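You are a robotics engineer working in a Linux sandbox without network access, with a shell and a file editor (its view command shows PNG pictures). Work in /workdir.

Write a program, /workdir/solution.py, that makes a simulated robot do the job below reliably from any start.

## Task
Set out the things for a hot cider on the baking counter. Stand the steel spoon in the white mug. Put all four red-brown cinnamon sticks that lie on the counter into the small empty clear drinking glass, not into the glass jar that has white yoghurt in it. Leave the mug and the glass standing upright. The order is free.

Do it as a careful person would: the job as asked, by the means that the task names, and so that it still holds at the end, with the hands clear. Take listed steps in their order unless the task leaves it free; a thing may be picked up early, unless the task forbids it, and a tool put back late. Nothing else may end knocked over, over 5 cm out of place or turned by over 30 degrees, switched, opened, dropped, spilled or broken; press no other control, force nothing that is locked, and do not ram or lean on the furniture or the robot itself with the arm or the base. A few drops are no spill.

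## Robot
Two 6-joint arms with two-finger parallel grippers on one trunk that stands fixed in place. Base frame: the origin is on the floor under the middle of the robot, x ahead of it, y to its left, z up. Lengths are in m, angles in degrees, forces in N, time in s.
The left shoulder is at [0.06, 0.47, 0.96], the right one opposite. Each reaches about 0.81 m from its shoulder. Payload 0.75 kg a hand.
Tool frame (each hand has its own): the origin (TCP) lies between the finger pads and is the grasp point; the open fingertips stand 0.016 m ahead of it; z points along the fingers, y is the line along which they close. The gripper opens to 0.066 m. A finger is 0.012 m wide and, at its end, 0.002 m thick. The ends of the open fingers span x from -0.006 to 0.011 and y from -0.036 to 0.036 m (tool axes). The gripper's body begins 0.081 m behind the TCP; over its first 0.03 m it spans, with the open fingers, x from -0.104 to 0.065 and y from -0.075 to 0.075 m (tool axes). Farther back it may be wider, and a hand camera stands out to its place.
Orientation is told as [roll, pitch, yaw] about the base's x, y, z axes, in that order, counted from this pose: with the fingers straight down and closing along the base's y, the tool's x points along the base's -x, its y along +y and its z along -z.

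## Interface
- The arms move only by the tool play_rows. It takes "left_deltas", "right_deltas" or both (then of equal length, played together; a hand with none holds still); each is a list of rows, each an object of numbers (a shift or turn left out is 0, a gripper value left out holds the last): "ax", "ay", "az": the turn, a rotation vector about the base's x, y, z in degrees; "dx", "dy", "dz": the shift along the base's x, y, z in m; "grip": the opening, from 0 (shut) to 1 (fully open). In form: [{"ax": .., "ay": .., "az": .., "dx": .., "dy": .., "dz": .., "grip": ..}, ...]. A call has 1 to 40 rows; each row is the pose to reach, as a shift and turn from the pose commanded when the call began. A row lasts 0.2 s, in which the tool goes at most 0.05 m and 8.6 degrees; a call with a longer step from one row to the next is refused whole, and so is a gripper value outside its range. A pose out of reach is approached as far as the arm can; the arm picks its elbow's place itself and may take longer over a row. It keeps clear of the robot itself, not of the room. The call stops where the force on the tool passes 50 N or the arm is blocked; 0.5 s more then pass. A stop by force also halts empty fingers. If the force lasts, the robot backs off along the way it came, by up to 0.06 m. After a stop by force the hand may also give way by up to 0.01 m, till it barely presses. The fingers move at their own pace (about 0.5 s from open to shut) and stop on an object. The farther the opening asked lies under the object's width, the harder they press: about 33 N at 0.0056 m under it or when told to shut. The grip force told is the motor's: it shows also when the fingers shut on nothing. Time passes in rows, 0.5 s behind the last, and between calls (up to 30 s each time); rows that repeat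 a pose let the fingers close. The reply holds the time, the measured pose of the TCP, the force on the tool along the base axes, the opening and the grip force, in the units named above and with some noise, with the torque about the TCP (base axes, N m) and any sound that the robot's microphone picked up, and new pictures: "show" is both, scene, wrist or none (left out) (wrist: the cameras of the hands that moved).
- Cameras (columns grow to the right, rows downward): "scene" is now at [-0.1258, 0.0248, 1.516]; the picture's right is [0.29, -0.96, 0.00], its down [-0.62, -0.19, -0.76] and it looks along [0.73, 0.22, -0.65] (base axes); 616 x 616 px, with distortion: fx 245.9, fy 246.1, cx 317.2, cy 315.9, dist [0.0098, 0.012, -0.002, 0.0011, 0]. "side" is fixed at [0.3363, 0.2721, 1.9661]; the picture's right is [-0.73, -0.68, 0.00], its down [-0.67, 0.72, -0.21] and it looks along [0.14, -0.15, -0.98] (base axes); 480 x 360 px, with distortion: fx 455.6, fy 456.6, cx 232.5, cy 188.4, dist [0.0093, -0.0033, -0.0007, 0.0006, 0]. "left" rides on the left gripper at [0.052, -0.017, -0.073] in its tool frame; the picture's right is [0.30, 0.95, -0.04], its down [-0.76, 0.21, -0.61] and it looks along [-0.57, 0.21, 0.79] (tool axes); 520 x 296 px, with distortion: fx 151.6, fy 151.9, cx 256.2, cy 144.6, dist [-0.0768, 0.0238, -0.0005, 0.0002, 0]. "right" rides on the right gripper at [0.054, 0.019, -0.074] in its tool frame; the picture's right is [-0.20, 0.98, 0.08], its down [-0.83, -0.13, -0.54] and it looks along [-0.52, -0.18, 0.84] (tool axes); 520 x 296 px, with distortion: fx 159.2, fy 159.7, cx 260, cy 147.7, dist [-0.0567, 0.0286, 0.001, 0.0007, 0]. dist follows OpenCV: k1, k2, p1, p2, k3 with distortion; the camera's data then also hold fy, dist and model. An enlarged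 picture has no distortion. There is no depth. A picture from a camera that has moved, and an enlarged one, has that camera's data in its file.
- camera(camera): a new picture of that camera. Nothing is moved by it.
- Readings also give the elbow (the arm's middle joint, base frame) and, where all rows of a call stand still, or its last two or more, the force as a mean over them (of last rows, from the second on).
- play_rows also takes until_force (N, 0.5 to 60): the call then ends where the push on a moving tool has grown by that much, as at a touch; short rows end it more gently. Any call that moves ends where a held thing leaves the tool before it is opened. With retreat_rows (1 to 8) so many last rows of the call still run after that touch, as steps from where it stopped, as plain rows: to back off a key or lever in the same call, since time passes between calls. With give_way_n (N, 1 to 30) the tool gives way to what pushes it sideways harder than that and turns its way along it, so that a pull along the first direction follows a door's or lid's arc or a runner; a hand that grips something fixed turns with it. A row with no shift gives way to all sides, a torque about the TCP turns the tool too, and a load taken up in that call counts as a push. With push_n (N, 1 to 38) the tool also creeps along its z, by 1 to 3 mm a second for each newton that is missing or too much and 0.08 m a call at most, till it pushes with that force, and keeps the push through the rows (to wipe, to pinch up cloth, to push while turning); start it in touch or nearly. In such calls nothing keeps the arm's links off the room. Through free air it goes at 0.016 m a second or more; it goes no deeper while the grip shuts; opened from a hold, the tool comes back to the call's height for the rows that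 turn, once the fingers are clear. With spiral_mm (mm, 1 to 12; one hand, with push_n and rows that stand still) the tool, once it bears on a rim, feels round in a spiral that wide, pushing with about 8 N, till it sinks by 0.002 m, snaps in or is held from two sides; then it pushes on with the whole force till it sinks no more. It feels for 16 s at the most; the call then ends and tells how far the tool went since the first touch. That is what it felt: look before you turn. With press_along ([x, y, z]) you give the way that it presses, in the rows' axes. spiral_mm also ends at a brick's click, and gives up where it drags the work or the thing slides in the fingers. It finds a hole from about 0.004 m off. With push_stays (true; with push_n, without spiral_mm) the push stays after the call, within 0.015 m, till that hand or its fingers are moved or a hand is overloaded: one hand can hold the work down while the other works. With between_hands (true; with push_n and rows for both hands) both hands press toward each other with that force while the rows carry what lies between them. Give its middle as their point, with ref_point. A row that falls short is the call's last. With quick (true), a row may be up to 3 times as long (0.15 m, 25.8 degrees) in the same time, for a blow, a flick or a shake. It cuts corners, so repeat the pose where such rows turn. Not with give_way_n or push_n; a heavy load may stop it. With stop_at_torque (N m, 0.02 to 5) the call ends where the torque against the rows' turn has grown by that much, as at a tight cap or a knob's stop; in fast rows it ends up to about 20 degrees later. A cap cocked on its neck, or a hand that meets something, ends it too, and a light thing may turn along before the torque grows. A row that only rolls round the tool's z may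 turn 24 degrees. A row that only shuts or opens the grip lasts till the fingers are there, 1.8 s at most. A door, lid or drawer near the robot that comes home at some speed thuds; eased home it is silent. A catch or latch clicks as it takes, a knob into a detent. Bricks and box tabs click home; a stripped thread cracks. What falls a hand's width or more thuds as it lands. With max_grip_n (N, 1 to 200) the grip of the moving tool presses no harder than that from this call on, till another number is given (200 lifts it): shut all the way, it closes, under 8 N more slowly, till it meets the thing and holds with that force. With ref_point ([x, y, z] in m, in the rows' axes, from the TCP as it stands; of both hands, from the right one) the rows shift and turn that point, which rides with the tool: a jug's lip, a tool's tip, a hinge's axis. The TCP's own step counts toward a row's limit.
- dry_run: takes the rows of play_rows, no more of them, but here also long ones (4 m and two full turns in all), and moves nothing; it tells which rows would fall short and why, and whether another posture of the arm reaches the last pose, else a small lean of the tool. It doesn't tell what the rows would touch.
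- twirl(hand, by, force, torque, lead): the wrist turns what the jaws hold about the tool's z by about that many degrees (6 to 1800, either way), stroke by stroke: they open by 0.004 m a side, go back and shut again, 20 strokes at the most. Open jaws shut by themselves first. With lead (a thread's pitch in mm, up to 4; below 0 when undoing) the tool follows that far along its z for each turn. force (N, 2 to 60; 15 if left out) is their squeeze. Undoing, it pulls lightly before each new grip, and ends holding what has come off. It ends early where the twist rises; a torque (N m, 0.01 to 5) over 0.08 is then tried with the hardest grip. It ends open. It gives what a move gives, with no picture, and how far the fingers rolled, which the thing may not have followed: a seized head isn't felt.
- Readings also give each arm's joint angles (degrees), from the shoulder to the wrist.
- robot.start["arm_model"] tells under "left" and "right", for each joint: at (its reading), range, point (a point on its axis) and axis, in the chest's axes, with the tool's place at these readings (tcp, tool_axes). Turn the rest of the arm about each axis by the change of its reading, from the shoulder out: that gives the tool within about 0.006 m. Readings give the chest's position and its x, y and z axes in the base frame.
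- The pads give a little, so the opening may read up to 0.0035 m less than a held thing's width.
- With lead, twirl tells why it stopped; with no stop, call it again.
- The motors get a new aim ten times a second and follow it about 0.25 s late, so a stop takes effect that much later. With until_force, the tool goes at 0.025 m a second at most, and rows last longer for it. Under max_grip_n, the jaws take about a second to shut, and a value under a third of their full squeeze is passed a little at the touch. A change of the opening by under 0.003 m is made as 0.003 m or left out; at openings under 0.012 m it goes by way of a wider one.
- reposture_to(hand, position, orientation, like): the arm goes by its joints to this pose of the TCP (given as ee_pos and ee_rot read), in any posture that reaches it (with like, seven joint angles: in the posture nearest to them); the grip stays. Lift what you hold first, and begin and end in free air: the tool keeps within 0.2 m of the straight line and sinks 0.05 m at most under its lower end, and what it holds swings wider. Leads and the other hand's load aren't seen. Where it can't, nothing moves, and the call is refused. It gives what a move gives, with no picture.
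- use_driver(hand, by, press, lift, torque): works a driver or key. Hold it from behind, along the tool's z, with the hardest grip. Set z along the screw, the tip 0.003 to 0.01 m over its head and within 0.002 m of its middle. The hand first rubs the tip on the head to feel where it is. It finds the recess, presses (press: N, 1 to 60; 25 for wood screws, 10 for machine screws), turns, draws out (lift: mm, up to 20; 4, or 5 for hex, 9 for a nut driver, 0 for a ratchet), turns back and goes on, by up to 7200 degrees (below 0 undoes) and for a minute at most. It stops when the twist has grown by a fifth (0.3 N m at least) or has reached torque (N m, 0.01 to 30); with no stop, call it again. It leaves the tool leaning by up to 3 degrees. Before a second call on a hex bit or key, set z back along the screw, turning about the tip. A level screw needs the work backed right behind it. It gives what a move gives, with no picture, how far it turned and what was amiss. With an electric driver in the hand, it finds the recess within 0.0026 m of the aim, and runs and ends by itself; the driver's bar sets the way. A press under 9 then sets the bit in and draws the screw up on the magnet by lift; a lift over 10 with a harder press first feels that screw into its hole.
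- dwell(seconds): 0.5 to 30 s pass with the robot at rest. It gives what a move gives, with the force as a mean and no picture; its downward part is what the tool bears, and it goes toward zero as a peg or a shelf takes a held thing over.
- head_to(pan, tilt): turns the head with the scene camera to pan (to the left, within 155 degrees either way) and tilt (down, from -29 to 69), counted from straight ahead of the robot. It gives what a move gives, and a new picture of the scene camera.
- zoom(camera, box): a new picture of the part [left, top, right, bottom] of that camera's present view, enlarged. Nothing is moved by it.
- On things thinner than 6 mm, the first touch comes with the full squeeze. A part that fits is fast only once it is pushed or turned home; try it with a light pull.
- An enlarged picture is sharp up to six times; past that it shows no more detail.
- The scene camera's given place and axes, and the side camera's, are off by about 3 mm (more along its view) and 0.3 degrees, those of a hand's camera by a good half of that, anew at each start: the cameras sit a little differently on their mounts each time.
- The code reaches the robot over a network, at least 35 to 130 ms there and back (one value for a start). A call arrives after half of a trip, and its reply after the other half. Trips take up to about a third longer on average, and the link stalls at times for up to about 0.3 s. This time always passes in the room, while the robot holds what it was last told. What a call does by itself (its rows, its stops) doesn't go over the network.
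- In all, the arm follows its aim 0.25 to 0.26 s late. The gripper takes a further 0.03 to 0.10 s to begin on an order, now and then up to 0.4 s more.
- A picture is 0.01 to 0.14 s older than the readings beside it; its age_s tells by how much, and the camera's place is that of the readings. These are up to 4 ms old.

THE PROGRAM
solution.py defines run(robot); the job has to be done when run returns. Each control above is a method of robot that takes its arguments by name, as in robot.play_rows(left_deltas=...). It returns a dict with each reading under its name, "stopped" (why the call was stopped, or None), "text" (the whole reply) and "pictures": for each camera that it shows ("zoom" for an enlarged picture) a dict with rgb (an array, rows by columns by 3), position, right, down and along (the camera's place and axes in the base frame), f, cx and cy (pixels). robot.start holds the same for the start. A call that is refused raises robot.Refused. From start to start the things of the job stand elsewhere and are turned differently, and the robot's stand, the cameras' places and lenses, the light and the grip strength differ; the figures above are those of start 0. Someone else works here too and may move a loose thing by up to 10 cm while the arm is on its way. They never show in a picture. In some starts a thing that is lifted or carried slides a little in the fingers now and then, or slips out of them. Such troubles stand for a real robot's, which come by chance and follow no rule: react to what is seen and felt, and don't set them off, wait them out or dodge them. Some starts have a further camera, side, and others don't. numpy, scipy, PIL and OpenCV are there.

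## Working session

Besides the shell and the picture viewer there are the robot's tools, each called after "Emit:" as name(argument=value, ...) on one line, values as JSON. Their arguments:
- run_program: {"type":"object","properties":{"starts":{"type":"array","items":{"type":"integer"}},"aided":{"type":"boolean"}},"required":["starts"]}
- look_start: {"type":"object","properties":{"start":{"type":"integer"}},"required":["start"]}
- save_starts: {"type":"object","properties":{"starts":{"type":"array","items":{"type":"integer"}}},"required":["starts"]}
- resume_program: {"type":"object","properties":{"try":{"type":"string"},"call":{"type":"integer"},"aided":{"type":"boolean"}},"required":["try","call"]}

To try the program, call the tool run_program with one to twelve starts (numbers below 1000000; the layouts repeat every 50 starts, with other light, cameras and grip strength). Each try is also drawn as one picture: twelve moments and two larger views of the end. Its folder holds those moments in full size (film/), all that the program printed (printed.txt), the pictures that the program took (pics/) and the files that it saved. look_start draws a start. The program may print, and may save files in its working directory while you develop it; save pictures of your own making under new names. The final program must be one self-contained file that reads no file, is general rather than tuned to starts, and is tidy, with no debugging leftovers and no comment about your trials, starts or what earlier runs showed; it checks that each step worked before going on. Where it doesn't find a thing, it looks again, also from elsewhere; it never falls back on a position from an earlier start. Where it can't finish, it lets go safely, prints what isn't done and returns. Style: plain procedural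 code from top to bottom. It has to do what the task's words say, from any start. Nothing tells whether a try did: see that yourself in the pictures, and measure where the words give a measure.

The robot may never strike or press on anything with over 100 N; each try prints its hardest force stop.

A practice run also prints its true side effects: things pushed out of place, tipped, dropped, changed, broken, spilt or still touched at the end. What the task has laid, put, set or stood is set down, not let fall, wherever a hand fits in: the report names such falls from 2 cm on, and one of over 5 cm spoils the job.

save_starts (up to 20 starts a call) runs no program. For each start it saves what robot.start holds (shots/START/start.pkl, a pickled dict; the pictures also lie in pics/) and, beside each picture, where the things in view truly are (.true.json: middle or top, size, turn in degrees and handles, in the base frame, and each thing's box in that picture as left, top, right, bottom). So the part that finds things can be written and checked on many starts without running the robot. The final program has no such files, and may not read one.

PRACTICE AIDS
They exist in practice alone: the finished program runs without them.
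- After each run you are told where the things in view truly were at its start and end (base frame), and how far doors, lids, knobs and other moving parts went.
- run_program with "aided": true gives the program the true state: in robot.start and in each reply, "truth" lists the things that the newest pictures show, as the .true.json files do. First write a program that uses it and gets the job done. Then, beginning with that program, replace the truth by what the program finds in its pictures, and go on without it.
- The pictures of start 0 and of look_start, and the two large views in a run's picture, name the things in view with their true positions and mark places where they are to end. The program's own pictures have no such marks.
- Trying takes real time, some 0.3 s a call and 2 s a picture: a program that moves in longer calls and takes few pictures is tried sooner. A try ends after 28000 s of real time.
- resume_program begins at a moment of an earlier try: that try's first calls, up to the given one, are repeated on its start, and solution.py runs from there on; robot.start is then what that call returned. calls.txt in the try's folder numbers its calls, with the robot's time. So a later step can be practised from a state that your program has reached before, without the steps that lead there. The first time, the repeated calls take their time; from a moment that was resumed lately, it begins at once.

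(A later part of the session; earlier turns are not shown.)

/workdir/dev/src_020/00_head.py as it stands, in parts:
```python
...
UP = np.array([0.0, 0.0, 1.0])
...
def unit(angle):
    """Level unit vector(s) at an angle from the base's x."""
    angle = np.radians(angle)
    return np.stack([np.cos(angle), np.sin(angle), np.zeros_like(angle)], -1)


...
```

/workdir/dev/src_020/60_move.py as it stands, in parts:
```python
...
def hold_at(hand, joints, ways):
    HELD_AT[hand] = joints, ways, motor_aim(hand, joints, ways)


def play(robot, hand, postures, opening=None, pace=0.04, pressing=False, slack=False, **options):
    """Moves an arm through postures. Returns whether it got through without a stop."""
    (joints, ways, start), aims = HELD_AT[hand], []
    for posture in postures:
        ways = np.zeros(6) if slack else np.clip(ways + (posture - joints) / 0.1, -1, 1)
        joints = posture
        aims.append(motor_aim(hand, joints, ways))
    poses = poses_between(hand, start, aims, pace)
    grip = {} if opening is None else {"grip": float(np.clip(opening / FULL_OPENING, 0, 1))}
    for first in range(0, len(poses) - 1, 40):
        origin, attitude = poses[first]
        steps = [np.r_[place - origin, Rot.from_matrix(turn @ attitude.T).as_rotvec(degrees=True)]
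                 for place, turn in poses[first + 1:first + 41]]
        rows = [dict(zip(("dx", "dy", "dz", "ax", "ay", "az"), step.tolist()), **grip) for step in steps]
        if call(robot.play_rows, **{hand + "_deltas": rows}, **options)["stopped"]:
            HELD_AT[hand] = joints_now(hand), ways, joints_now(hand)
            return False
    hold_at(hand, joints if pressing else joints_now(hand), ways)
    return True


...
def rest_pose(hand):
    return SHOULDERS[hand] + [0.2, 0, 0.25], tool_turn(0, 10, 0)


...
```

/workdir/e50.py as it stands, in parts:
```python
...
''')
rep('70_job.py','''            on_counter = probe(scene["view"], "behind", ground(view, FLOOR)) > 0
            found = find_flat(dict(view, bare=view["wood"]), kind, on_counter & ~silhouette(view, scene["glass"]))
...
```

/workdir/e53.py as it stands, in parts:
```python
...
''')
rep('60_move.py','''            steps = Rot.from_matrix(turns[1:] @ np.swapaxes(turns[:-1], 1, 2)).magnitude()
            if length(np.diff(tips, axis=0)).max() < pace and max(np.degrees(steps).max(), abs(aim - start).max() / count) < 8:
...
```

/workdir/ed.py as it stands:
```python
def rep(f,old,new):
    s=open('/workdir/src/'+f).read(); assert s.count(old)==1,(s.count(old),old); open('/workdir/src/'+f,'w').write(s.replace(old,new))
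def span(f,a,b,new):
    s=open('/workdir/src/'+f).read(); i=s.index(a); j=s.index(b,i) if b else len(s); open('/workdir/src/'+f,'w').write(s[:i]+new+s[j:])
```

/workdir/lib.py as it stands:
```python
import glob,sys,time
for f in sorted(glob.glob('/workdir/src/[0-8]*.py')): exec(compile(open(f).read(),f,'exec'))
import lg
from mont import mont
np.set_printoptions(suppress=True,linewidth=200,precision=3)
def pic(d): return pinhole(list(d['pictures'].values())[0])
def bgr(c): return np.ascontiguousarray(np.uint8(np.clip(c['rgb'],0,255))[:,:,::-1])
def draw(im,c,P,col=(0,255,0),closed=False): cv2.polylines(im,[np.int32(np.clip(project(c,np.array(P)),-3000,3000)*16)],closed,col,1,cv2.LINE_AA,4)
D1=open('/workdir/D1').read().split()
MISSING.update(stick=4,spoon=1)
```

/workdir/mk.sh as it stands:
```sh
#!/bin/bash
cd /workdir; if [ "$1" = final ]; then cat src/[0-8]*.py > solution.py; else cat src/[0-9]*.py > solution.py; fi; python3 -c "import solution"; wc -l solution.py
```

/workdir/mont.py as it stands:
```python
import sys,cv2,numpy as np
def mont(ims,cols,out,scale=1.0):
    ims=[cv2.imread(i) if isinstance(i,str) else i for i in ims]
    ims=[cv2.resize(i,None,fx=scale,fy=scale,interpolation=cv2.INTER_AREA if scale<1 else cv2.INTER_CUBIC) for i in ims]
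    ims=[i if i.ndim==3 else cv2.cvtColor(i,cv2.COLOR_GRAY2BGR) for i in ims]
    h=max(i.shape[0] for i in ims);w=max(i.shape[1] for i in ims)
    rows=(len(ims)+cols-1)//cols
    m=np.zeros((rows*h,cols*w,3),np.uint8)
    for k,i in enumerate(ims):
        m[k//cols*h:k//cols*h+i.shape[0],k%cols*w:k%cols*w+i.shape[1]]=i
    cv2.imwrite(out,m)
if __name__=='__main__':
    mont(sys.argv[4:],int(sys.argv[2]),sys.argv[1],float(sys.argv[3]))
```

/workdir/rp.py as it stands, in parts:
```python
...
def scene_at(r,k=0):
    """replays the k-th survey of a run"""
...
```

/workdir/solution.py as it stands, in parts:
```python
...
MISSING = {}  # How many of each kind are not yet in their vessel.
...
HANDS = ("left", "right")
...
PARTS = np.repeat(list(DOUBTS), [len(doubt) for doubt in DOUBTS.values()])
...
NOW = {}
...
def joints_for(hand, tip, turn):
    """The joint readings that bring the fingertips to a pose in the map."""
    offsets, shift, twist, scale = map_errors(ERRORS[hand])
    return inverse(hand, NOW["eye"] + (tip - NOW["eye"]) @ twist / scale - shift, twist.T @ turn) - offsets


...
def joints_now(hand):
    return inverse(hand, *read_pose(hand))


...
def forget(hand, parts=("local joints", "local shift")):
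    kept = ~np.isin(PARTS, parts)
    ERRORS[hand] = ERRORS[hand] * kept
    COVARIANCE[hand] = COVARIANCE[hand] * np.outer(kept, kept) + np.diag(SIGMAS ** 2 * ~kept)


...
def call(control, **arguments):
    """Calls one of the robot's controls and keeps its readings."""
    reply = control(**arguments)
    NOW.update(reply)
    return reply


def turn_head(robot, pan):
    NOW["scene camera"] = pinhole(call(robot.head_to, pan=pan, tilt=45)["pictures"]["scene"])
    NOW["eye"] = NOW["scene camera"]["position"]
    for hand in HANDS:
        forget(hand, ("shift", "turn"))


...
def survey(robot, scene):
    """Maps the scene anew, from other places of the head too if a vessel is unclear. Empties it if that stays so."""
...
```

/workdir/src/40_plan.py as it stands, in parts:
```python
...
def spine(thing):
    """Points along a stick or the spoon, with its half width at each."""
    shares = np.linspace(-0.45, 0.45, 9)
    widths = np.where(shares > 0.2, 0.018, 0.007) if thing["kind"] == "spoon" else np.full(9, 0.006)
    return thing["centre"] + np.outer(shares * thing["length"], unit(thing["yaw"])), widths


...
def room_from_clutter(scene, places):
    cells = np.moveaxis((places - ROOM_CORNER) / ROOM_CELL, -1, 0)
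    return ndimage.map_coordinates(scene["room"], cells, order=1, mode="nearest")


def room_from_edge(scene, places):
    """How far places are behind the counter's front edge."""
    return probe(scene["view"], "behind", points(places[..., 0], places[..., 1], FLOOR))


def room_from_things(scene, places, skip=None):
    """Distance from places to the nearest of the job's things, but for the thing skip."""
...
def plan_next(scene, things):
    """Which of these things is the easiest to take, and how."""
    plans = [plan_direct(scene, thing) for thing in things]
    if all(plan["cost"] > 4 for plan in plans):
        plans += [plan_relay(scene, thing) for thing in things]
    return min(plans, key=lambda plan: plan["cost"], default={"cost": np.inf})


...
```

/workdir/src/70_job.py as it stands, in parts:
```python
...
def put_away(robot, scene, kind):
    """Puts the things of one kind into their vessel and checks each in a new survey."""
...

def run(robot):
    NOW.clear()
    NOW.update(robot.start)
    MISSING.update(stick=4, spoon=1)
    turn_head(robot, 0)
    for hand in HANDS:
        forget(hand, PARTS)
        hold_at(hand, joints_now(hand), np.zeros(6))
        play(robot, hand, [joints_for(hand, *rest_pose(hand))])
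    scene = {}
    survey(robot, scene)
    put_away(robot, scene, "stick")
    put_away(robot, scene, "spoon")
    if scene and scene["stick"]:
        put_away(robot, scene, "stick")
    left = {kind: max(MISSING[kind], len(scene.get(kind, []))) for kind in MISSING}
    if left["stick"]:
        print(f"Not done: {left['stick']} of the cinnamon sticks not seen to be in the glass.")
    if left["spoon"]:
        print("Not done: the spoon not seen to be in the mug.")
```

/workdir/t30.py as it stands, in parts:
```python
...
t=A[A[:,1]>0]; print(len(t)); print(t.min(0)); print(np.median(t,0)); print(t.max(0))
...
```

View /workdir/v/a.png

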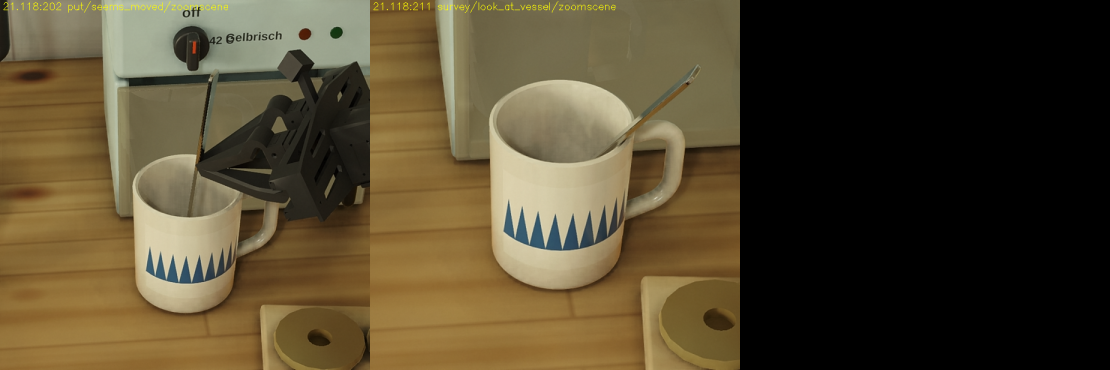

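```bash
cd /workdir && cat rp.py && cat > t58.py <<'EOF'
from rp import *
import lib
from multiprocessing import Pool
def one(r):
    sc,L=scene_at(r,0); rng=np.random.default_rng(1); out=[]
    while len(out)<24:
        th=(sc['stick']+sc['spoon']*2)[len(out)%6]; old=dict(th)
        th['centre']=th['centre']+rng.uniform(0.03,0.1)*unit(rng.uniform(0,360)); th['yaw']+=rng.uniform(-20,20); th['misses']=0
        P,w=spine(th); P=P+0.005*UP; room=(room_from_things(sc,P,th)-w).min()
        if room>0.004 and (room_from_clutter(sc,P)-w).min()>0 and room_from_edge(sc,P).min()>-0.02:
            out.append((th['kind'][1],plan_next(sc,[th])['cost'],room*1000))
        th.update(old)
    return r,' '.join('%s%.0f/%.0f'%x for x in sorted(out,key=lambda x:-x[1])[:5])
for r in Pool(2).imap(one,'21.102 21.110 21.113 21.118 21.28 21.129 19.23 19.70 19.64 19.75 20.117 20.108'.split()): print(*r,flush=True)
EOF
time timeout 560 python3 t58.py
```

```text
from lib import *
class Fake:
    def __init__(s,L,i): s.L=L; s.i=i
    def __getattr__(s,n):
        def f(**k): s.i+=1; return s.L[s.i-1]
        return f
def scene_at(r,k=0):
    """replays the k-th survey of a run"""
    L=lg.load(r); NOW.update(L[1]); NOW['scene camera']=pic(L[1]); NOW['eye']=NOW['scene camera']['position']
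    S=[(i,t) for i,d in enumerate(L) for t in d.get('trace',[]) if t[0]=='survey']; e,t=S[k]; i=e
    while L[i-1]['tag'].startswith('survey'): i-=1
    import lib; keep=lib.locate_hand; lib.locate_hand=lambda *a:True
    sc=dict(t[1][1] or {}); survey(Fake(L,i),sc); lib.locate_hand=keep
    for h in HANDS: ERRORS[h]=L[e]['errors'][h] if isinstance(L[e]['errors'],dict) else 0*SIGMAS
    for x in sc['stick']+sc['spoon']: x['misses']=0
    return sc,L
21.102 t4/18 t4/36 p3/48 t3/62 t3/14
21.110 t8/47 t7/97 t7/10 p6/31 t6/14
21.113 p7/39 p5/106 p5/51 p4/16 p4/64
21.118 p6/94 t6/8 t5/50 t4/45 t4/93
21.28 p8/25 t5/19 p4/103 t4/17 p4/123
21.129 p13/53 p6/105 t5/14 p5/113 t5/113
19.23 t26/15 t15/13 t10/21 t7/43 t6/42
19.70 p11/104 p7/24 p5/127 t5/55 t4/9
19.64 p13/48 t10/49 t9/24 t8/83 t8/9
19.75 p13/31 t13/8 t10/22 p8/78 p7/69
20.117 t37/28 t16/7 t10/21 t7/16 p6/93
20.108 t9/78 t9/17 p5/64 t4/44 t4/57
real	0m53.515s
user	1m44.610s
sys	0m1.128s
```

```bash
cd /workdir && python3 - <<'EOF'
from ed import *
span('70_job.py','def run(robot):',None,'''def clear_the_view(robot):
    turn_head(robot, 0)
    for hand in HANDS:
        forget(hand, PARTS)
        hold_at(hand, joints_now(hand), np.zeros(6))
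        play(robot, hand, [joints_for(hand, *rest_pose(hand))])


def report(scene):
    left = {kind: max(MISSING[kind], len(scene.get(kind, []))) for kind in MISSING}
    if left["stick"]:
        print(f"Not done: {left['stick']} of the cinnamon sticks not seen to be in the glass.")
    if left["spoon"]:
        print("Not done: the spoon not seen to be in the mug.")


def run(robot):
    NOW.clear()
    NOW.update(robot.start)
    MISSING.update(stick=4, spoon=1)
    scene = {}
    try:
        clear_the_view(robot)
        survey(robot, scene)
        put_away(robot, scene, "stick")
        put_away(robot, scene, "spoon")
        if scene and scene["stick"]:  # The spoon may have been in the way of a stick.
            put_away(robot, scene, "stick")
    except robot.Refused as refusal:
        print("A step was refused:", refusal)
    report(scene)
''')
rep('60_move.py','''        if call(robot.play_rows, **{hand + "_deltas": rows}, **options)["stopped"]:
''','''        if call(robot.play_rows, **{hand + "_deltas": rows}, **options)["stopped"]:
            print("A move was cut short:", NOW["stopped"])
''')
EOF
./mk.sh final; awk 'length>120' solution.py; grep -n "open(\|pickle\|truth\|DEBUG\|print(" solution.py; python3 - <<'EOF'
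import ast,re
s=open('solution.py').read(); t=ast.parse(s)
names=[n.name for n in t.body if isinstance(n,ast.FunctionDef)]+[x.id for n in t.body if isinstance(n,ast.Assign) for x in ast.walk(n.targets[0]) if isinstance(x,ast.Name)]
print('unused:',[n for n in names if len(re.findall(r'\b'+n+r'\b',s))<2])
for f in t.body:
    if isinstance(f,ast.FunctionDef):
        used={x.id for x in ast.walk(f) if isinstance(x,ast.Name) and isinstance(x.ctx,ast.Load)}
        u=[a.arg for a in f.args.args if a.arg not in used]+[x.id for x in ast.walk(f) if isinstance(x,ast.Name) and isinstance(x.ctx,ast.Store) and x.id not in used and x.id!='_']
        if u: print(f.name,u)
EOF
md5sum solution.py; cp solution.py dev/final_022.py
```

```text
1377 solution.py
1035:    print("The glass or the mug is not to be seen standing on the counter.")
1077:            print("A move was cut short:", NOW["stopped"])
1293:        print("A step was refused:", refusal)
1358:        print(f"Not done: {left['stick']} of the cinnamon sticks not seen to be in the glass.")
1360:        print("Not done: the spoon not seen to be in the mug.")
1376:        print("A step was refused:", refusal)
unused: ['run']
8ae68fc93a136582c4a92a7ff2e81451  solution.py
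```

Emit:
run_program(starts=[30,31,32,33,34,35,36,37,38,39], aided=false)

```text
start 30: the program ran to its end; ended at 316 s after 214 calls; force stops 0; side effects: none; picture: runs/022_start30/film.png
truly, at the start (base frame, m): spoon middle [0.463, -0.283, 0.894], turned -82.0 degrees; mug middle [0.581, -0.137, 0.938], turned 133.0 degrees; cinnamon stick middle [0.46, 0.097, 0.895], turned -94.0 degrees; glass middle [0.671, 0.077, 0.935], turned 126.0 degrees; cinnamon stick middle [0.513, 0.07, 0.895], turned 42.0 degrees; cinnamon stick middle [0.566, 0.232, 0.895], turned 71.0 degrees; cinnamon stick middle [0.487, -0.056, 0.895], turned 154.0 degrees; pastry brush middle [0.544, 0.334, 0.896], turned -112.0 degrees
truly, at the end (base frame, m): spoon middle [0.615, -0.147, 0.969], turned -174.0 degrees; mug middle [0.581, -0.137, 0.938], turned 133.0 degrees; cinnamon stick middle [0.667, 0.087, 0.934], turned -67.0 degrees; glass middle [0.671, 0.078, 0.935], turned 126.0 degrees; cinnamon stick middle [0.66, 0.075, 0.933], turned -63.0 degrees; cinnamon stick middle [0.672, 0.069, 0.932], turned 26.0 degrees; cinnamon stick middle [0.679, 0.093, 0.934], turned 145.0 degrees; fruit dryer dial middle [0.673, -0.58, 1.093], turned to 0.0 degrees (shut 0.0, open 90.0)
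truly, parts that move: fruit dryer dial turns from 0 (shut) to 90 (open) degrees: 0 at the start, 0 to 0 on the way, 0 at the end; yoghurt maker dial turns from 0 (shut) to 90 (open) degrees: 0 at the start, 0 to 0 on the way, 0 at the end; yoghurt maker door turns from 0 (shut) to 110 (open) degrees: 0 at the start, 0 to 0 on the way, 0 at the end; top pan drawer slides from 0 (shut) to 418 (open) mm: 0 at the start, 0 to 0 on the way, 0 at the end; blender dial turns from 0 (shut) to 70 (open) degrees: 0 at the start, 0 to 0 on the way, 0 at the end; blender whisk turns from 0 (shut) to 360 (open) degrees: -0 at the start, -0 to -0 on the way, -0 at the end; garlic scoop drawer slides from 0 (shut) to 154 (open) mm: 0 at the start, 0 to 0 on the way, 0 at the end; stock scoop drawer slides from 0 (shut) to 154 (open) mm: 0 at the start, 0 to 0 on the way, 0 at the end

start 31: the program ran to its end; ended at 402 s after 252 calls; force stops 0; side effects: none; picture: runs/022_start31/film.png
truly, at the start (base frame, m): spoon middle [0.336, -0.175, 0.894], turned 67.0 degrees; mug middle [0.522, -0.118, 0.938], turned -17.0 degrees; cinnamon stick middle [0.36, -0.061, 0.895], turned 178.0 degrees; glass middle [0.53, 0.132, 0.935], turned 2.0 degrees; cinnamon stick middle [0.423, 0.236, 0.895], turned -142.0 degrees; cinnamon stick middle [0.326, 0.083, 0.895], turned -38.0 degrees; cinnamon stick middle [0.448, -0.012, 0.895], turned 53.0 degrees; fruit dryer dial middle [0.548, -0.552, 1.093], turned to 0.0 degrees (shut 0.0, open 90.0); apple ring middle [0.404, -0.416, 0.906], turned 69.0 degrees; apple ring middle [0.431, -0.344, 0.906], turned 69.0 degrees; apple board middle [0.431, -0.344, 0.896], turned -111.0 degrees; fruit dryer door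 middle [0.547, -0.648, 0.979], turned to 0.0 degrees (shut 0.0, open 110.0); apple ring middle [0.459, -0.271, 0.906], turned 69.0 degrees; starter jar middle [0.583, -0.368, 0.93], turned -54.0 degrees; pastry brush middle [0.369, 0.391, 0.896], turned -81.0 degrees; oil dish middle [0.512, 0.306, 0.908], turned 53.0 degrees
truly, at the end (base frame, m): spoon middle [0.526, -0.108, 0.974], turned -167.0 degrees; mug middle [0.522, -0.118, 0.938], turned -17.0 degrees; cinnamon stick middle [0.532, 0.119, 0.934], turned -87.0 degrees; glass middle [0.53, 0.132, 0.935], turned 2.0 degrees; cinnamon stick middle [0.536, 0.131, 0.933], turned -38.0 degrees; cinnamon stick middle [0.521, 0.129, 0.934], turned 169.0 degrees; cinnamon stick middle [0.54, 0.142, 0.933], turned -39.0 degrees; fruit dryer dial middle [0.548, -0.552, 1.093], turned to 0.0 degrees (shut 0.0, open 90.0); apple ring middle [0.404, -0.416, 0.906], turned 69.0 degrees; pastry brush middle [0.369, 0.391, 0.896], turned -81.0 degrees; flour bowl middle [0.485, 0.508, 0.916], turned 37.0 degrees; apple ring middle [0.431, -0.344, 0.906], turned 69.0 degrees; apple board middle [0.431, -0.344, 0.896], turned -111.0 degrees; lid middle [0.636, 0.353, 1.139], turned 168.0 degrees; fruit dryer door middle [0.547, -0.648, 0.979], turned to 0.0 degrees (shut 0.0, open 110.0); apple ring middle [0.459, -0.271, 0.906], turned 69.0 degrees
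truly, parts that move: fruit dryer dial turns from 0 (shut) to 90 (open) degrees: 0 at the start, 0 to 0 on the way, 0 at the end; fruit dryer door turns from 0 (shut) to 110 (open) degrees: 0 at the start, 0 to 0 on the way, 0 at the end; yoghurt maker dial turns from 0 (shut) to 90 (open) degrees: 0 at the start, 0 to 0 on the way, 0 at the end; yoghurt maker door turns from 0 (shut) to 110 (open) degrees: 0 at the start, 0 to 0 on the way, 0 at the end; top pan drawer slides from 0 (shut) to 418 (open) mm: 0 at the start, 0 to 0 on the way, 0 at the end; blender dial turns from 0 (shut) to 70 (open) degrees: 0 at the start, 0 to 0 on the way, 0 at the end; blender whisk turns from 0 (shut) to 360 (open) degrees: -0 at the start, -0 to -0 on the way, -0 at the end

start 32: the program ran to its end; ended at 391 s after 255 calls; force stops 0; side effects: none; picture: runs/022_start32/film.png
truly, at the start (base frame, m): spoon middle [0.363, -0.113, 0.897], turned 104.0 degrees; mug middle [0.503, -0.002, 0.942], turned -67.0 degrees; cinnamon stick middle [0.341, 0.071, 0.898], turned -175.0 degrees; glass middle [0.503, 0.215, 0.939], turned -132.0 degrees; cinnamon stick middle [0.374, 0.22, 0.898], turned -58.0 degrees; cinnamon stick middle [0.317, 0.198, 0.898], turned 178.0 degrees; cinnamon stick middle [0.404, -0.052, 0.898], turned 103.0 degrees; fruit dryer dial middle [0.609, -0.469, 1.096], turned to 0.0 degrees (shut 0.0, open 90.0); apple ring middle [0.478, -0.358, 0.908], turned 74.0 degrees; pastry brush middle [0.342, 0.432, 0.898], turned -75.0 degrees; oil dish middle [0.454, 0.382, 0.912], turned 45.0 degrees; apple ring middle [0.499, -0.284, 0.908], turned 74.0 degrees; apple board middle [0.499, -0.284, 0.898], turned -106.0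 degrees; fruit dryer door middle [0.621, -0.564, 0.982], turned to 0.0 degrees (shut 0.0, open 110.0); blender dial middle [0.591, 0.227, 0.933], turned to 0.0 degrees (shut 0.0, open 70.0); blender lid middle [0.685, 0.231, 1.182], turned -85.0 degrees
truly, at the end (base frame, m): spoon middle [0.515, 0.013, 0.975], turned 172.0 degrees; mug middle [0.503, -0.002, 0.942], turned -67.0 degrees; cinnamon stick middle [0.512, 0.204, 0.937], turned -65.0 degrees; glass middle [0.504, 0.222, 0.939], turned -130.0 degrees; cinnamon stick middle [0.487, 0.228, 0.936], turned -76.0 degrees; cinnamon stick middle [0.501, 0.225, 0.933], turned 66.0 degrees; cinnamon stick middle [0.518, 0.217, 0.967], turned -165.0 degrees; pastry brush middle [0.342, 0.432, 0.898], turned -75.0 degrees; fruit dryer dial middle [0.609, -0.469, 1.096], turned to 0.0 degrees (shut 0.0, open 90.0); oil dish middle [0.454, 0.382, 0.912], turned 45.0 degrees; flour bowl middle [0.455, 0.615, 0.918], turned 125.0 degrees; apple ring middle [0.478, -0.358, 0.908], turned 74.0 degrees; rice bowl middle [0.391, 0.736, 0.923], turned 44.0 degrees; apple ring middle [0.499, -0.284, 0.908], turned 74.0 degrees; fruit dryer door middle [0.621, -0.564, 0.982], turned to 0.0 degrees (shut 0.0, open 110.0); apple board middle [0.499, -0.284, 0.898], turned -106.0 degrees
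truly, parts that move: fruit dryer dial turns from 0 (shut) to 90 (open) degrees: 0 at the start, 0 to 0 on the way, 0 at the end; fruit dryer door turns from 0 (shut) to 110 (open) degrees: 0 at the start, 0 to 0 on the way, 0 at the end; blender dial turns from 0 (shut) to 70 (open) degrees: 0 at the start, 0 to 0 on the way, 0 at the end; top pan drawer slides from 0 (shut) to 418 (open) mm: 26.2 at the start, 26.2 to 26.2 on the way, 26.2 at the end; blender whisk turns from 0 (shut) to 360 (open) degrees: -0 at the start, -0 to -0 on the way, -0 at the end; yoghurt maker dial turns from 0 (shut) to 90 (open) degrees: 0 at the start, 0 to 0 on the way, 0 at the end; yoghurt maker door turns from 0 (shut) to 110 (open) degrees: 0 at the start, 0 to 0 on the way, 0 at the end; grain mill crank turns from 0 (shut) to 360 (open) degrees: 0 at the start, 0 to 0 on the way, 0 at the end

start 33: the program ran to its end; ended at 396 s after 269 calls; force stops 0; side effects: none; picture: runs/022_start33/film.png
truly, at the start (base frame, m): spoon middle [0.5, -0.22, 0.895], turned 96.0 degrees; mug middle [0.654, -0.083, 0.944], turned 105.0 degrees; cinnamon stick middle [0.486, -0.042, 0.896], turned 80.0 degrees; glass middle [0.659, 0.045, 0.938], turned 117.0 degrees; cinnamon stick middle [0.581, 0.146, 0.896], turned -111.0 degrees; cinnamon stick middle [0.522, 0.026, 0.896], turned -82.0 degrees; cinnamon stick middle [0.45, -0.162, 0.896], turned 88.0 degrees; pastry brush middle [0.508, 0.392, 0.896], turned -98.0 degrees; oil dish middle [0.591, 0.353, 0.91], turned 44.0 degrees; flour bowl middle [0.615, 0.519, 0.916], turned 79.0 degrees; rice bowl middle [0.611, 0.656, 0.921], turned 104.0 degrees
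truly, at the end (base frame, m): spoon middle [0.68, -0.099, 0.977], turned -166.0 degrees; mug middle [0.654, -0.083, 0.944], turned 105.0 degrees; cinnamon stick middle [0.668, 0.049, 0.933], turned -40.0 degrees; glass middle [0.657, 0.042, 0.938], turned 118.0 degrees; cinnamon stick middle [0.657, 0.051, 0.933], turned -73.0 degrees; cinnamon stick middle [0.668, 0.029, 0.933], turned 140.0 degrees; cinnamon stick middle [0.651, 0.027, 0.933], turned 157.0 degrees; pastry brush middle [0.508, 0.392, 0.896], turned -98.0 degrees
truly, parts that move: blender dial turns from 0 (shut) to 70 (open) degrees: 0 at the start, 0 to 0 on the way, 0 at the end; yoghurt maker dial turns from 0 (shut) to 90 (open) degrees: 0 at the start, 0 to 0 on the way, 0 at the end; top pan drawer slides from 0 (shut) to 418 (open) mm: 0 at the start, 0 to 0 on the way, 0 at the end; yoghurt maker door turns from 0 (shut) to 110 (open) degrees: 0 at the start, 0 to 0 on the way, 0 at the end; blender whisk turns from 0 (shut) to 360 (open) degrees: -0 at the start, -0 to -0 on the way, -0 at the end; grain mill crank turns from 0 (shut) to 360 (open) degrees: 0 at the start, 0 to 0 on the way, 0 at the end

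start 34: the program ran to its end; ended at 301 s after 210 calls; force stops 0; side effects: none; picture: runs/022_start34/film.png
truly, at the start (base frame, m): spoon middle [0.444, -0.055, 0.901], turned -93.0 degrees; mug middle [0.581, 0.018, 0.945], turned -59.0 degrees; cinnamon stick middle [0.478, 0.072, 0.902], turned -44.0 degrees; glass middle [0.703, 0.222, 0.939], turned 45.0 degrees; cinnamon stick middle [0.57, 0.32, 0.902], turned -44.0 degrees; cinnamon stick middle [0.492, 0.418, 0.902], turned 96.0 degrees; cinnamon stick middle [0.532, 0.166, 0.902], turned -123.0 degrees; fruit dryer dial middle [0.652, -0.432, 1.1], turned to 0.0 degrees (shut 0.0, open 90.0); apple ring middle [0.512, -0.295, 0.913], turned 59.0 degrees; fruit dryer door middle [0.646, -0.527, 0.986], turned to 0.0 degrees (shut 0.0, open 110.0); recipe sheet middle [0.471, -0.757, 0.898], its own corners [[0.536, -0.646, 0.897], [0.388, -0.658, 0.897], [0.406, -0.868, 0.897], [0.553, -0.855, 0.897]], 100% lying open; apple ring middle [0.553, -0.229, 0.913], turned 59.0 degrees; apple board middle [0.553, -0.229, 0.903], turned -121.0 degrees
truly, at the end (base frame, m): spoon middle [0.587, 0.056, 0.981], turned -126.0 degrees; mug middle [0.585, 0.018, 0.945], turned -60.0 degrees; cinnamon stick middle [0.701, 0.222, 0.936], turned 6.0 degrees; glass middle [0.703, 0.221, 0.939], turned 45.0 degrees; cinnamon stick middle [0.718, 0.217, 0.94], turned -118.0 degrees; cinnamon stick middle [0.69, 0.21, 0.94], turned -7.0 degrees; cinnamon stick middle [0.702, 0.203, 0.94], turned -146.0 degrees; fruit dryer dial middle [0.652, -0.432, 1.1], turned to 0.0 degrees (shut 0.0, open 90.0); pastry brush middle [0.553, 0.523, 0.903], turned -87.0 degrees; apple ring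 middle [0.512, -0.295, 0.913], turned 59.0 degrees
truly, parts that move: fruit dryer dial turns from 0 (shut) to 90 (open) degrees: 0 at the start, 0 to 0 on the way, 0 at the end; fruit dryer door turns from 0 (shut) to 110 (open) degrees: 0 at the start, 0 to 0 on the way, 0 at the end; blender dial turns from 0 (shut) to 70 (open) degrees: 0 at the start, 0 to 0 on the way, 0 at the end; grain mill crank turns from 0 (shut) to 360 (open) degrees: 0 at the start, 0 to 0 on the way, 0 at the end; yoghurt maker dial turns from 0 (shut) to 90 (open) degrees: 0 at the start, 0 to 0 on the way, 0 at the end; yoghurt maker door turns from 0 (shut) to 110 (open) degrees: 0 at the start, 0 to 0 on the way, 0 at the end; top pan drawer slides from 0 (shut) to 418 (open) mm: 0 at the start, 0 to 0 on the way, 0 at the end; blender whisk turns from 0 (shut) to 360 (open) degrees: -0 at the start, -0 to -0 on the way, -0 at the end

start 35: the program ran to its end; ended at 333 s after 222 calls; force stops 0; side effects: none; picture: runs/022_start35/film.png
truly, at the start (base frame, m): spoon middle [0.409, -0.362, 0.914], turned -92.0 degrees; mug middle [0.635, -0.11, 0.961], turned -178.0 degrees; cinnamon stick middle [0.467, -0.093, 0.915], turned -89.0 degrees; glass middle [0.599, -0.28, 0.951], turned 44.0 degrees; cinnamon stick middle [0.506, 0.022, 0.915], turned 132.0 degrees; cinnamon stick middle [0.411, 0.148, 0.915], turned 69.0 degrees; cinnamon stick middle [0.483, -0.204, 0.915], turned 119.0 degrees; rice bowl middle [0.591, 0.5, 0.94], turned 80.0 degrees; pastry brush middle [0.491, 0.231, 0.915], turned -89.0 degrees; yoghurt maker dial middle [0.699, -0.284, 1.082], turned to 0.0 degrees (shut 0.0, open 90.0); sugar bowl middle [0.602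, 0.638, 0.94], turned 129.0 degrees; apple ring middle [0.547, -0.409, 0.926], turned 88.0 degrees
truly, at the end (base frame, m): spoon middle [0.637, -0.112, 0.988], turned 10.0 degrees; mug middle [0.636, -0.109, 0.961], turned -178.0 degrees; cinnamon stick middle [0.605, -0.27, 0.954], turned -20.0 degrees; glass middle [0.599, -0.28, 0.951], turned 44.0 degrees; cinnamon stick middle [0.585, -0.287, 0.956], turned 165.0 degrees; cinnamon stick middle [0.607, -0.286, 0.956], turned 165.0 degrees; cinnamon stick middle [0.595, -0.299, 0.956], turned -14.0 degrees; pale ale bottle middle [0.408, -0.626, 1.024], turned -136.0 degrees; apple ring middle [0.544, -0.482, 0.926], turned 88.0 degrees; apple ring middle [0.547, -0.409, 0.926], turned 88.0 degrees; apple board middle [0.544, -0.482, 0.916], turned -92.0 degrees; apple ring middle [0.542, -0.556, 0.926], turned 88.0 degrees; rice bowl middle [0.591, 0.5, 0.94], turned 80.0 degrees
truly, parts that move: yoghurt maker dial turns from 0 (shut) to 90 (open) degrees: 0 at the start, 0 to 0 on the way, 0 at the end; blender dial turns from 0 (shut) to 70 (open) degrees: 0 at the start, 0 to 0 on the way, 0 at the end; blender whisk turns from 0 (shut) to 360 (open) degrees: -0 at the start, -0 to -0 on the way, -0 at the end; top pan drawer slides from 0 (shut) to 418 (open) mm: 0 at the start, 0 to 0 on the way, 0 at the end; yoghurt maker door turns from 0 (shut) to 110 (open) degrees: 0 at the start, 0 to 0 on the way, 0 at the end

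start 36: the program ran to its end; ended at 293 s after 197 calls; force stops 0; side effects: none; picture: runs/022_start36/film.png
truly, at the start (base frame, m): spoon middle [0.355, -0.178, 0.895], turned 96.0 degrees; mug middle [0.534, -0.1, 0.938], turned 36.0 degrees; cinnamon stick middle [0.341, -0.052, 0.896], turned 41.0 degrees; glass middle [0.562, 0.124, 0.937], turned -118.0 degrees; cinnamon stick middle [0.346, 0.178, 0.896], turned -151.0 degrees; cinnamon stick middle [0.361, 0.081, 0.896], turned -153.0 degrees; cinnamon stick middle [0.412, -0.131, 0.896], turned 133.0 degrees; yoghurt maker dial middle [0.62, -0.119, 1.064], turned to 0.0 degrees (shut 0.0, open 90.0); apple ring middle [0.526, -0.24, 0.907], turned 82.0 degrees; pastry brush middle [0.362, 0.39, 0.897], turned -85.0 degrees; yoghurt maker door middle [0.621, -0.175, 0.965], turned to 0.0 degrees (shut 0.0, open 110.0); apple ring middle [0.516, -0.315, 0.907], turned 82.0 degrees; apple board middle [0.516, -0.315, 0.897], turned -98.0 degrees; blender dial middle [0.627, 0.136, 0.931], turned to 0.0 degrees (shut 0.0, open 70.0); blender lid middle [0.72, 0.129, 1.18], turned -91.0 degrees
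truly, at the end (base frame, m): spoon middle [0.504, -0.133, 0.971], turned 65.0 degrees; mug middle [0.534, -0.1, 0.938], turned 36.0 degrees; cinnamon stick middle [0.565, 0.111, 0.934], turned 14.0 degrees; glass middle [0.562, 0.124, 0.937], turned -118.0 degrees; cinnamon stick middle [0.575, 0.116, 0.935], turned 30.0 degrees; cinnamon stick middle [0.564, 0.125, 0.93], turned 21.0 degrees; cinnamon stick middle [0.566, 0.14, 0.934], turned 11.0 degrees; fruit dryer dial middle [0.564, -0.558, 1.094], turned to 0.0 degrees (shut 0.0, open 90.0); pastry brush middle [0.362, 0.39, 0.897], turned -85.0 degrees; flour bowl middle [0.475, 0.486, 0.916], turned 122.0 degrees; apple ring middle [0.506, -0.389, 0.907], turned 82.0 degrees; rice bowl middle [0.519, 0.625, 0.921], turned 55.0 degrees; fruit dryer door middle [0.565, -0.653, 0.98], turned to 0.0 degrees (shut 0.0, open 110.0); apple ring middle [0.516, -0.315, 0.907], turned 82.0 degrees; apple board middle [0.516, -0.315, 0.897], turned -98.0 degrees
truly, parts that move: yoghurt maker dial turns from 0 (shut) to 90 (open) degrees: 0 at the start, 0 to 0 on the way, 0 at the end; yoghurt maker door turns from 0 (shut) to 110 (open) degrees: 0 at the start, 0 to 0 on the way, 0 at the end; blender dial turns from 0 (shut) to 70 (open) degrees: 0 at the start, 0 to 0 on the way, 0 at the end; fruit dryer dial turns from 0 (shut) to 90 (open) degrees: 0 at the start, 0 to 0 on the way, 0 at the end; fruit dryer door turns from 0 (shut) to 110 (open) degrees: 0 at the start, 0 to 0 on the way, 0 at the end; top pan drawer slides from 0 (shut) to 418 (open) mm: 51.8 at the start, 51.8 to 51.8 on the way, 51.8 at the end; blender whisk turns from 0 (shut) to 360 (open) degrees: -0 at the start, -0 to -0 on the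 way, -0 at the end; grain mill crank turns from 0 (shut) to 360 (open) degrees: 0 at the start, 0 to 0 on the way, 0 at the end

start 37: the program ran to its end; ended at 445 s after 302 calls; force stops 0; side effects: none; picture: runs/022_start37/film.png
truly, at the start (base frame, m): spoon middle [0.339, -0.197, 0.894], turned 88.0 degrees; mug middle [0.538, -0.07, 0.938], turned 29.0 degrees; cinnamon stick middle [0.321, -0.01, 0.895], turned -62.0 degrees; glass middle [0.411, 0.145, 0.939], turned 56.0 degrees; cinnamon stick middle [0.34, 0.087, 0.895], turned 78.0 degrees; cinnamon stick middle [0.435, 0.297, 0.895], turned -64.0 degrees; cinnamon stick middle [0.426, -0.002, 0.895], turned -124.0 degrees; fruit dryer dial middle [0.569, -0.522, 1.093], turned to 0.0 degrees (shut 0.0, open 90.0); apple ring middle [0.425, -0.401, 0.906], turned 58.0 degrees; apple ring middle [0.467, -0.334, 0.906], turned 58.0 degrees; apple board middle [0.467, -0.334, 0.896], turned -122.0 degrees; fruit dryer door middle [0.571, -0.617, 0.979], turned to 0.0 degrees (shut 0.0, open 110.0); apple ring middle [0.508, -0.268, 0.906], turned 58.0 degrees; blender dial middle [0.624, 0.173, 0.93], turned to 0.0 degrees (shut 0.0, open 70.0); blender lid middle [0.717, 0.166, 1.179], turned -91.0 degrees; oil dish middle [0.494, 0.422, 0.907], turned 80.0 degrees
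truly, at the end (base frame, m): spoon middle [0.5, -0.096, 0.971], turned 33.0 degrees; mug middle [0.538, -0.07, 0.938], turned 29.0 degrees; cinnamon stick middle [0.41, 0.143, 0.929], turned 17.0 degrees; glass middle [0.411, 0.144, 0.939], turned 56.0 degrees; cinnamon stick middle [0.41, 0.16, 0.933], turned -101.0 degrees; cinnamon stick middle [0.403, 0.13, 0.933], turned -85.0 degrees; cinnamon stick middle [0.416, 0.13, 0.933], turned -154.0 degrees; fruit dryer dial middle [0.569, -0.522, 1.093], turned to 0.0 degrees (shut 0.0, open 90.0); pastry brush middle [0.381, 0.485, 0.896], turned -107.0 degrees; apple ring middle [0.425, -0.401, 0.906], turned 58.0 degrees; oil dish middle [0.494, 0.422, 0.907], turned 80.0 degrees; apple ring middle [0.467, -0.334, 0.906], turned 58.0 degrees; apple board middle [0.467, -0.334, 0.896], turned -122.0 degrees; fruit dryer door middle [0.571, -0.617, 0.979], turned to 0.0 degrees (shut 0.0, open 110.0); rice bowl middle [0.442, 0.71, 0.921], turned 42.0 degrees; flour bowl middle [0.549, 0.562, 0.916], turned 123.0 degrees
truly, parts that move: fruit dryer dial turns from 0 (shut) to 90 (open) degrees: 0 at the start, 0 to 0 on the way, 0 at the end; fruit dryer door turns from 0 (shut) to 110 (open) degrees: 0 at the start, 0 to 0 on the way, 0 at the end; blender dial turns from 0 (shut) to 70 (open) degrees: 0 at the start, 0 to 0 on the way, 0 at the end; top pan drawer slides from 0 (shut) to 418 (open) mm: 36.8 at the start, 36.8 to 36.8 on the way, 36.8 at the end; yoghurt maker dial turns from 0 (shut) to 90 (open) degrees: 0 at the start, 0 to 0 on the way, 0 at the end; yoghurt maker door turns from 0 (shut) to 110 (open) degrees: 0 at the start, 0 to 0 on the way, 0 at the end; blender whisk turns from 0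 (shut) to 360 (open) degrees: -0 at the start, -0 to -0 on the way, -0 at the end; grain mill crank turns from 0 (shut) to 360 (open) degrees: 0 at the start, 0 to 0 on the way, 0 at the end

start 38: the program ran to its end; ended at 378 s after 250 calls; force stops 0; side effects: none; picture: runs/022_start38/film.png
truly, at the start (base frame, m): spoon middle [0.512, -0.092, 0.904], turned -86.0 degrees; mug middle [0.656, -0.112, 0.948], turned 179.0 degrees; cinnamon stick middle [0.484, 0.068, 0.905], turned 23.0 degrees; glass middle [0.606, 0.033, 0.946], turned -107.0 degrees; cinnamon stick middle [0.576, 0.114, 0.905], turned -91.0 degrees; cinnamon stick middle [0.552, 0.173, 0.905], turned -96.0 degrees; cinnamon stick middle [0.568, -0.094, 0.905], turned 87.0 degrees; apple ring middle [0.59, -0.269, 0.915], turned 138.0 degrees; apple ring middle [0.642, -0.315, 0.915], turned 138.0 degrees; fruit dryer dial middle [0.742, -0.512, 1.103], turned to 0.0 degrees (shut 0.0, open 90.0)
truly, at the end (base frame, m): spoon middle [0.694, -0.107, 0.978], turned -166.0 degrees; mug middle [0.656, -0.112, 0.948], turned 179.0 degrees; cinnamon stick middle [0.599, 0.026, 0.944], turned 31.0 degrees; glass middle [0.606, 0.033, 0.946], turned -107.0 degrees; cinnamon stick middle [0.595, 0.039, 0.944], turned 40.0 degrees; cinnamon stick middle [0.622, 0.023, 0.945], turned 154.0 degrees; cinnamon stick middle [0.613, 0.032, 0.944], turned 59.0 degrees; pastry brush middle [0.507, 0.42, 0.905], turned -93.0 degrees
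truly, parts that move: fruit dryer dial turns from 0 (shut) to 90 (open) degrees: 0 at the start, 0 to 0 on the way, 0 at the end; blender dial turns from 0 (shut) to 70 (open) degrees: 0 at the start, 0 to 0 on the way, 0 at the end; yoghurt maker dial turns from 0 (shut) to 90 (open) degrees: 0 at the start, 0 to 0 on the way, 0 at the end; top pan drawer slides from 0 (shut) to 418 (open) mm: 0 at the start, 0 to 0 on the way, 0 at the end; yoghurt maker door turns from 0 (shut) to 110 (open) degrees: 0 at the start, 0 to 0 on the way, 0 at the end; blender whisk turns from 0 (shut) to 360 (open) degrees: -0 at the start, -0 to -0 on the way, -0 at the end

start 39: the program ran to its end; ended at 349 s after 244 calls; force stops 0; side effects: none; picture: runs/022_start39/film.png
truly, at the start (base frame, m): spoon middle [0.433, -0.236, 0.896], turned -124.0 degrees; mug middle [0.678, -0.064, 0.942], turned 55.0 degrees; cinnamon stick middle [0.476, 0.033, 0.897], turned 94.0 degrees; glass middle [0.599, 0.081, 0.939], turned 99.0 degrees; cinnamon stick middle [0.533, 0.054, 0.897], turned -103.0 degrees; cinnamon stick middle [0.598, 0.298, 0.897], turned 11.0 degrees; cinnamon stick middle [0.499, -0.067, 0.897], turned 86.0 degrees; pastry brush middle [0.549, 0.488, 0.897], turned -84.0 degrees; apple ring middle [0.562, -0.252, 0.908], turned 57.0 degrees; apple ring middle [0.523, -0.312, 0.908], turned 57.0 degrees; apple board middle [0.523, -0.312, 0.898], turned -123.0 degrees; apple ring middle [0.485, -0.373, 0.908], turned 57.0 degrees
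truly, at the end (base frame, m): spoon middle [0.647, -0.086, 0.972], turned 23.0 degrees; mug middle [0.678, -0.064, 0.942], turned 55.0 degrees; cinnamon stick middle [0.61, 0.089, 0.935], turned 118.0 degrees; glass middle [0.599, 0.081, 0.939], turned 99.0 degrees; cinnamon stick middle [0.587, 0.076, 0.935], turned -52.0 degrees; cinnamon stick middle [0.607, 0.076, 0.935], turned -62.0 degrees; cinnamon stick middle [0.596, 0.091, 0.935], turned 75.0 degrees; apple ring middle [0.485, -0.373, 0.908], turned 57.0 degrees; fruit dryer dial middle [0.637, -0.524, 1.095], turned to 0.0 degrees (shut 0.0, open 90.0); pastry brush middle [0.549, 0.488, 0.897], turned -84.0 degrees; apple ring middle [0.523, -0.312, 0.908], turned 57.0 degrees; apple board middle [0.523, -0.312, 0.898], turned -123.0 degrees
truly, parts that move: fruit dryer dial turns from 0 (shut) to 90 (open) degrees: 0 at the start, 0 to 0 on the way, 0 at the end; top pan drawer slides from 0 (shut) to 418 (open) mm: 70.7 at the start, 70.7 to 70.7 on the way, 70.7 at the end; blender dial turns from 0 (shut) to 70 (open) degrees: 0 at the start, 0 to 0 on the way, 0 at the end; yoghurt maker dial turns from 0 (shut) to 90 (open) degrees: 0 at the start, 0 to 0 on the way, 0 at the end; yoghurt maker door turns from 0 (shut) to 110 (open) degrees: 0 at the start, 0 to 0 on the way, 0 at the end; blender whisk turns from 0 (shut) to 360 (open) degrees: -0 at the start, -0 to -0 on the way, -0 at the end
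A move was cut short: stopped in row 1 (right hand): the held thing left the tool; the commanded pose is now the measured one
```

```bash
cd /workdir; md5sum solution.py; wc -l solution.py; ls runs | tail -30; ls runs/022_start32* ; ls runs/022_start32*/pics | tail -20; cat mont.py
```

```text
8ae68fc93a136582c4a92a7ff2e81451  solution.py
1377 solution.py
020_start101
020_start102
020_start103
020_start105
020_start107
020_start108
020_start110
020_start113
020_start115
020_start117
020_start118
020_start119
021_start102
021_start110
021_start113
021_start118
021_start128
021_start129
021_start160
021_start28
022_start30
022_start31
022_start32
022_start33
022_start34
022_start35
022_start36
022_start37
022_start38
022_start39
calls.txt
film
film.png
pics
printed.txt
solution.py
271_zoom.json
271_zoom.png
273_zoom.json
273_zoom.png
275_zoom.json
275_zoom.png
282_zoom.json
282_zoom.png
283_zoom.json
283_zoom.png
284_zoom.json
284_zoom.png
285_zoom.json
285_zoom.png
286_zoom.json
286_zoom.png
287_left.json
287_left.png
288_right.json
288_right.png
import sys,cv2,numpy as np
def mont(ims,cols,out,scale=1.0):
    ims=[cv2.imread(i) if isinstance(i,str) else i for i in ims]
    ims=[cv2.resize(i,None,fx=scale,fy=scale,interpolation=cv2.INTER_AREA if scale<1 else cv2.INTER_CUBIC) for i in ims]
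    ims=[i if i.ndim==3 else cv2.cvtColor(i,cv2.COLOR_GRAY2BGR) for i in ims]
    h=max(i.shape[0] for i in ims);w=max(i.shape[1] for i in ims)
    rows=(len(ims)+cols-1)//cols
    m=np.zeros((rows*h,cols*w,3),np.uint8)
    for k,i in enumerate(ims):
        m[k//cols*h:k//cols*h+i.shape[0],k%cols*w:k%cols*w+i.shape[1]]=i
    cv2.imwrite(out,m)
if __name__=='__main__':
    mont(sys.argv[4:],int(sys.argv[2]),sys.argv[1],float(sys.argv[3]))
```

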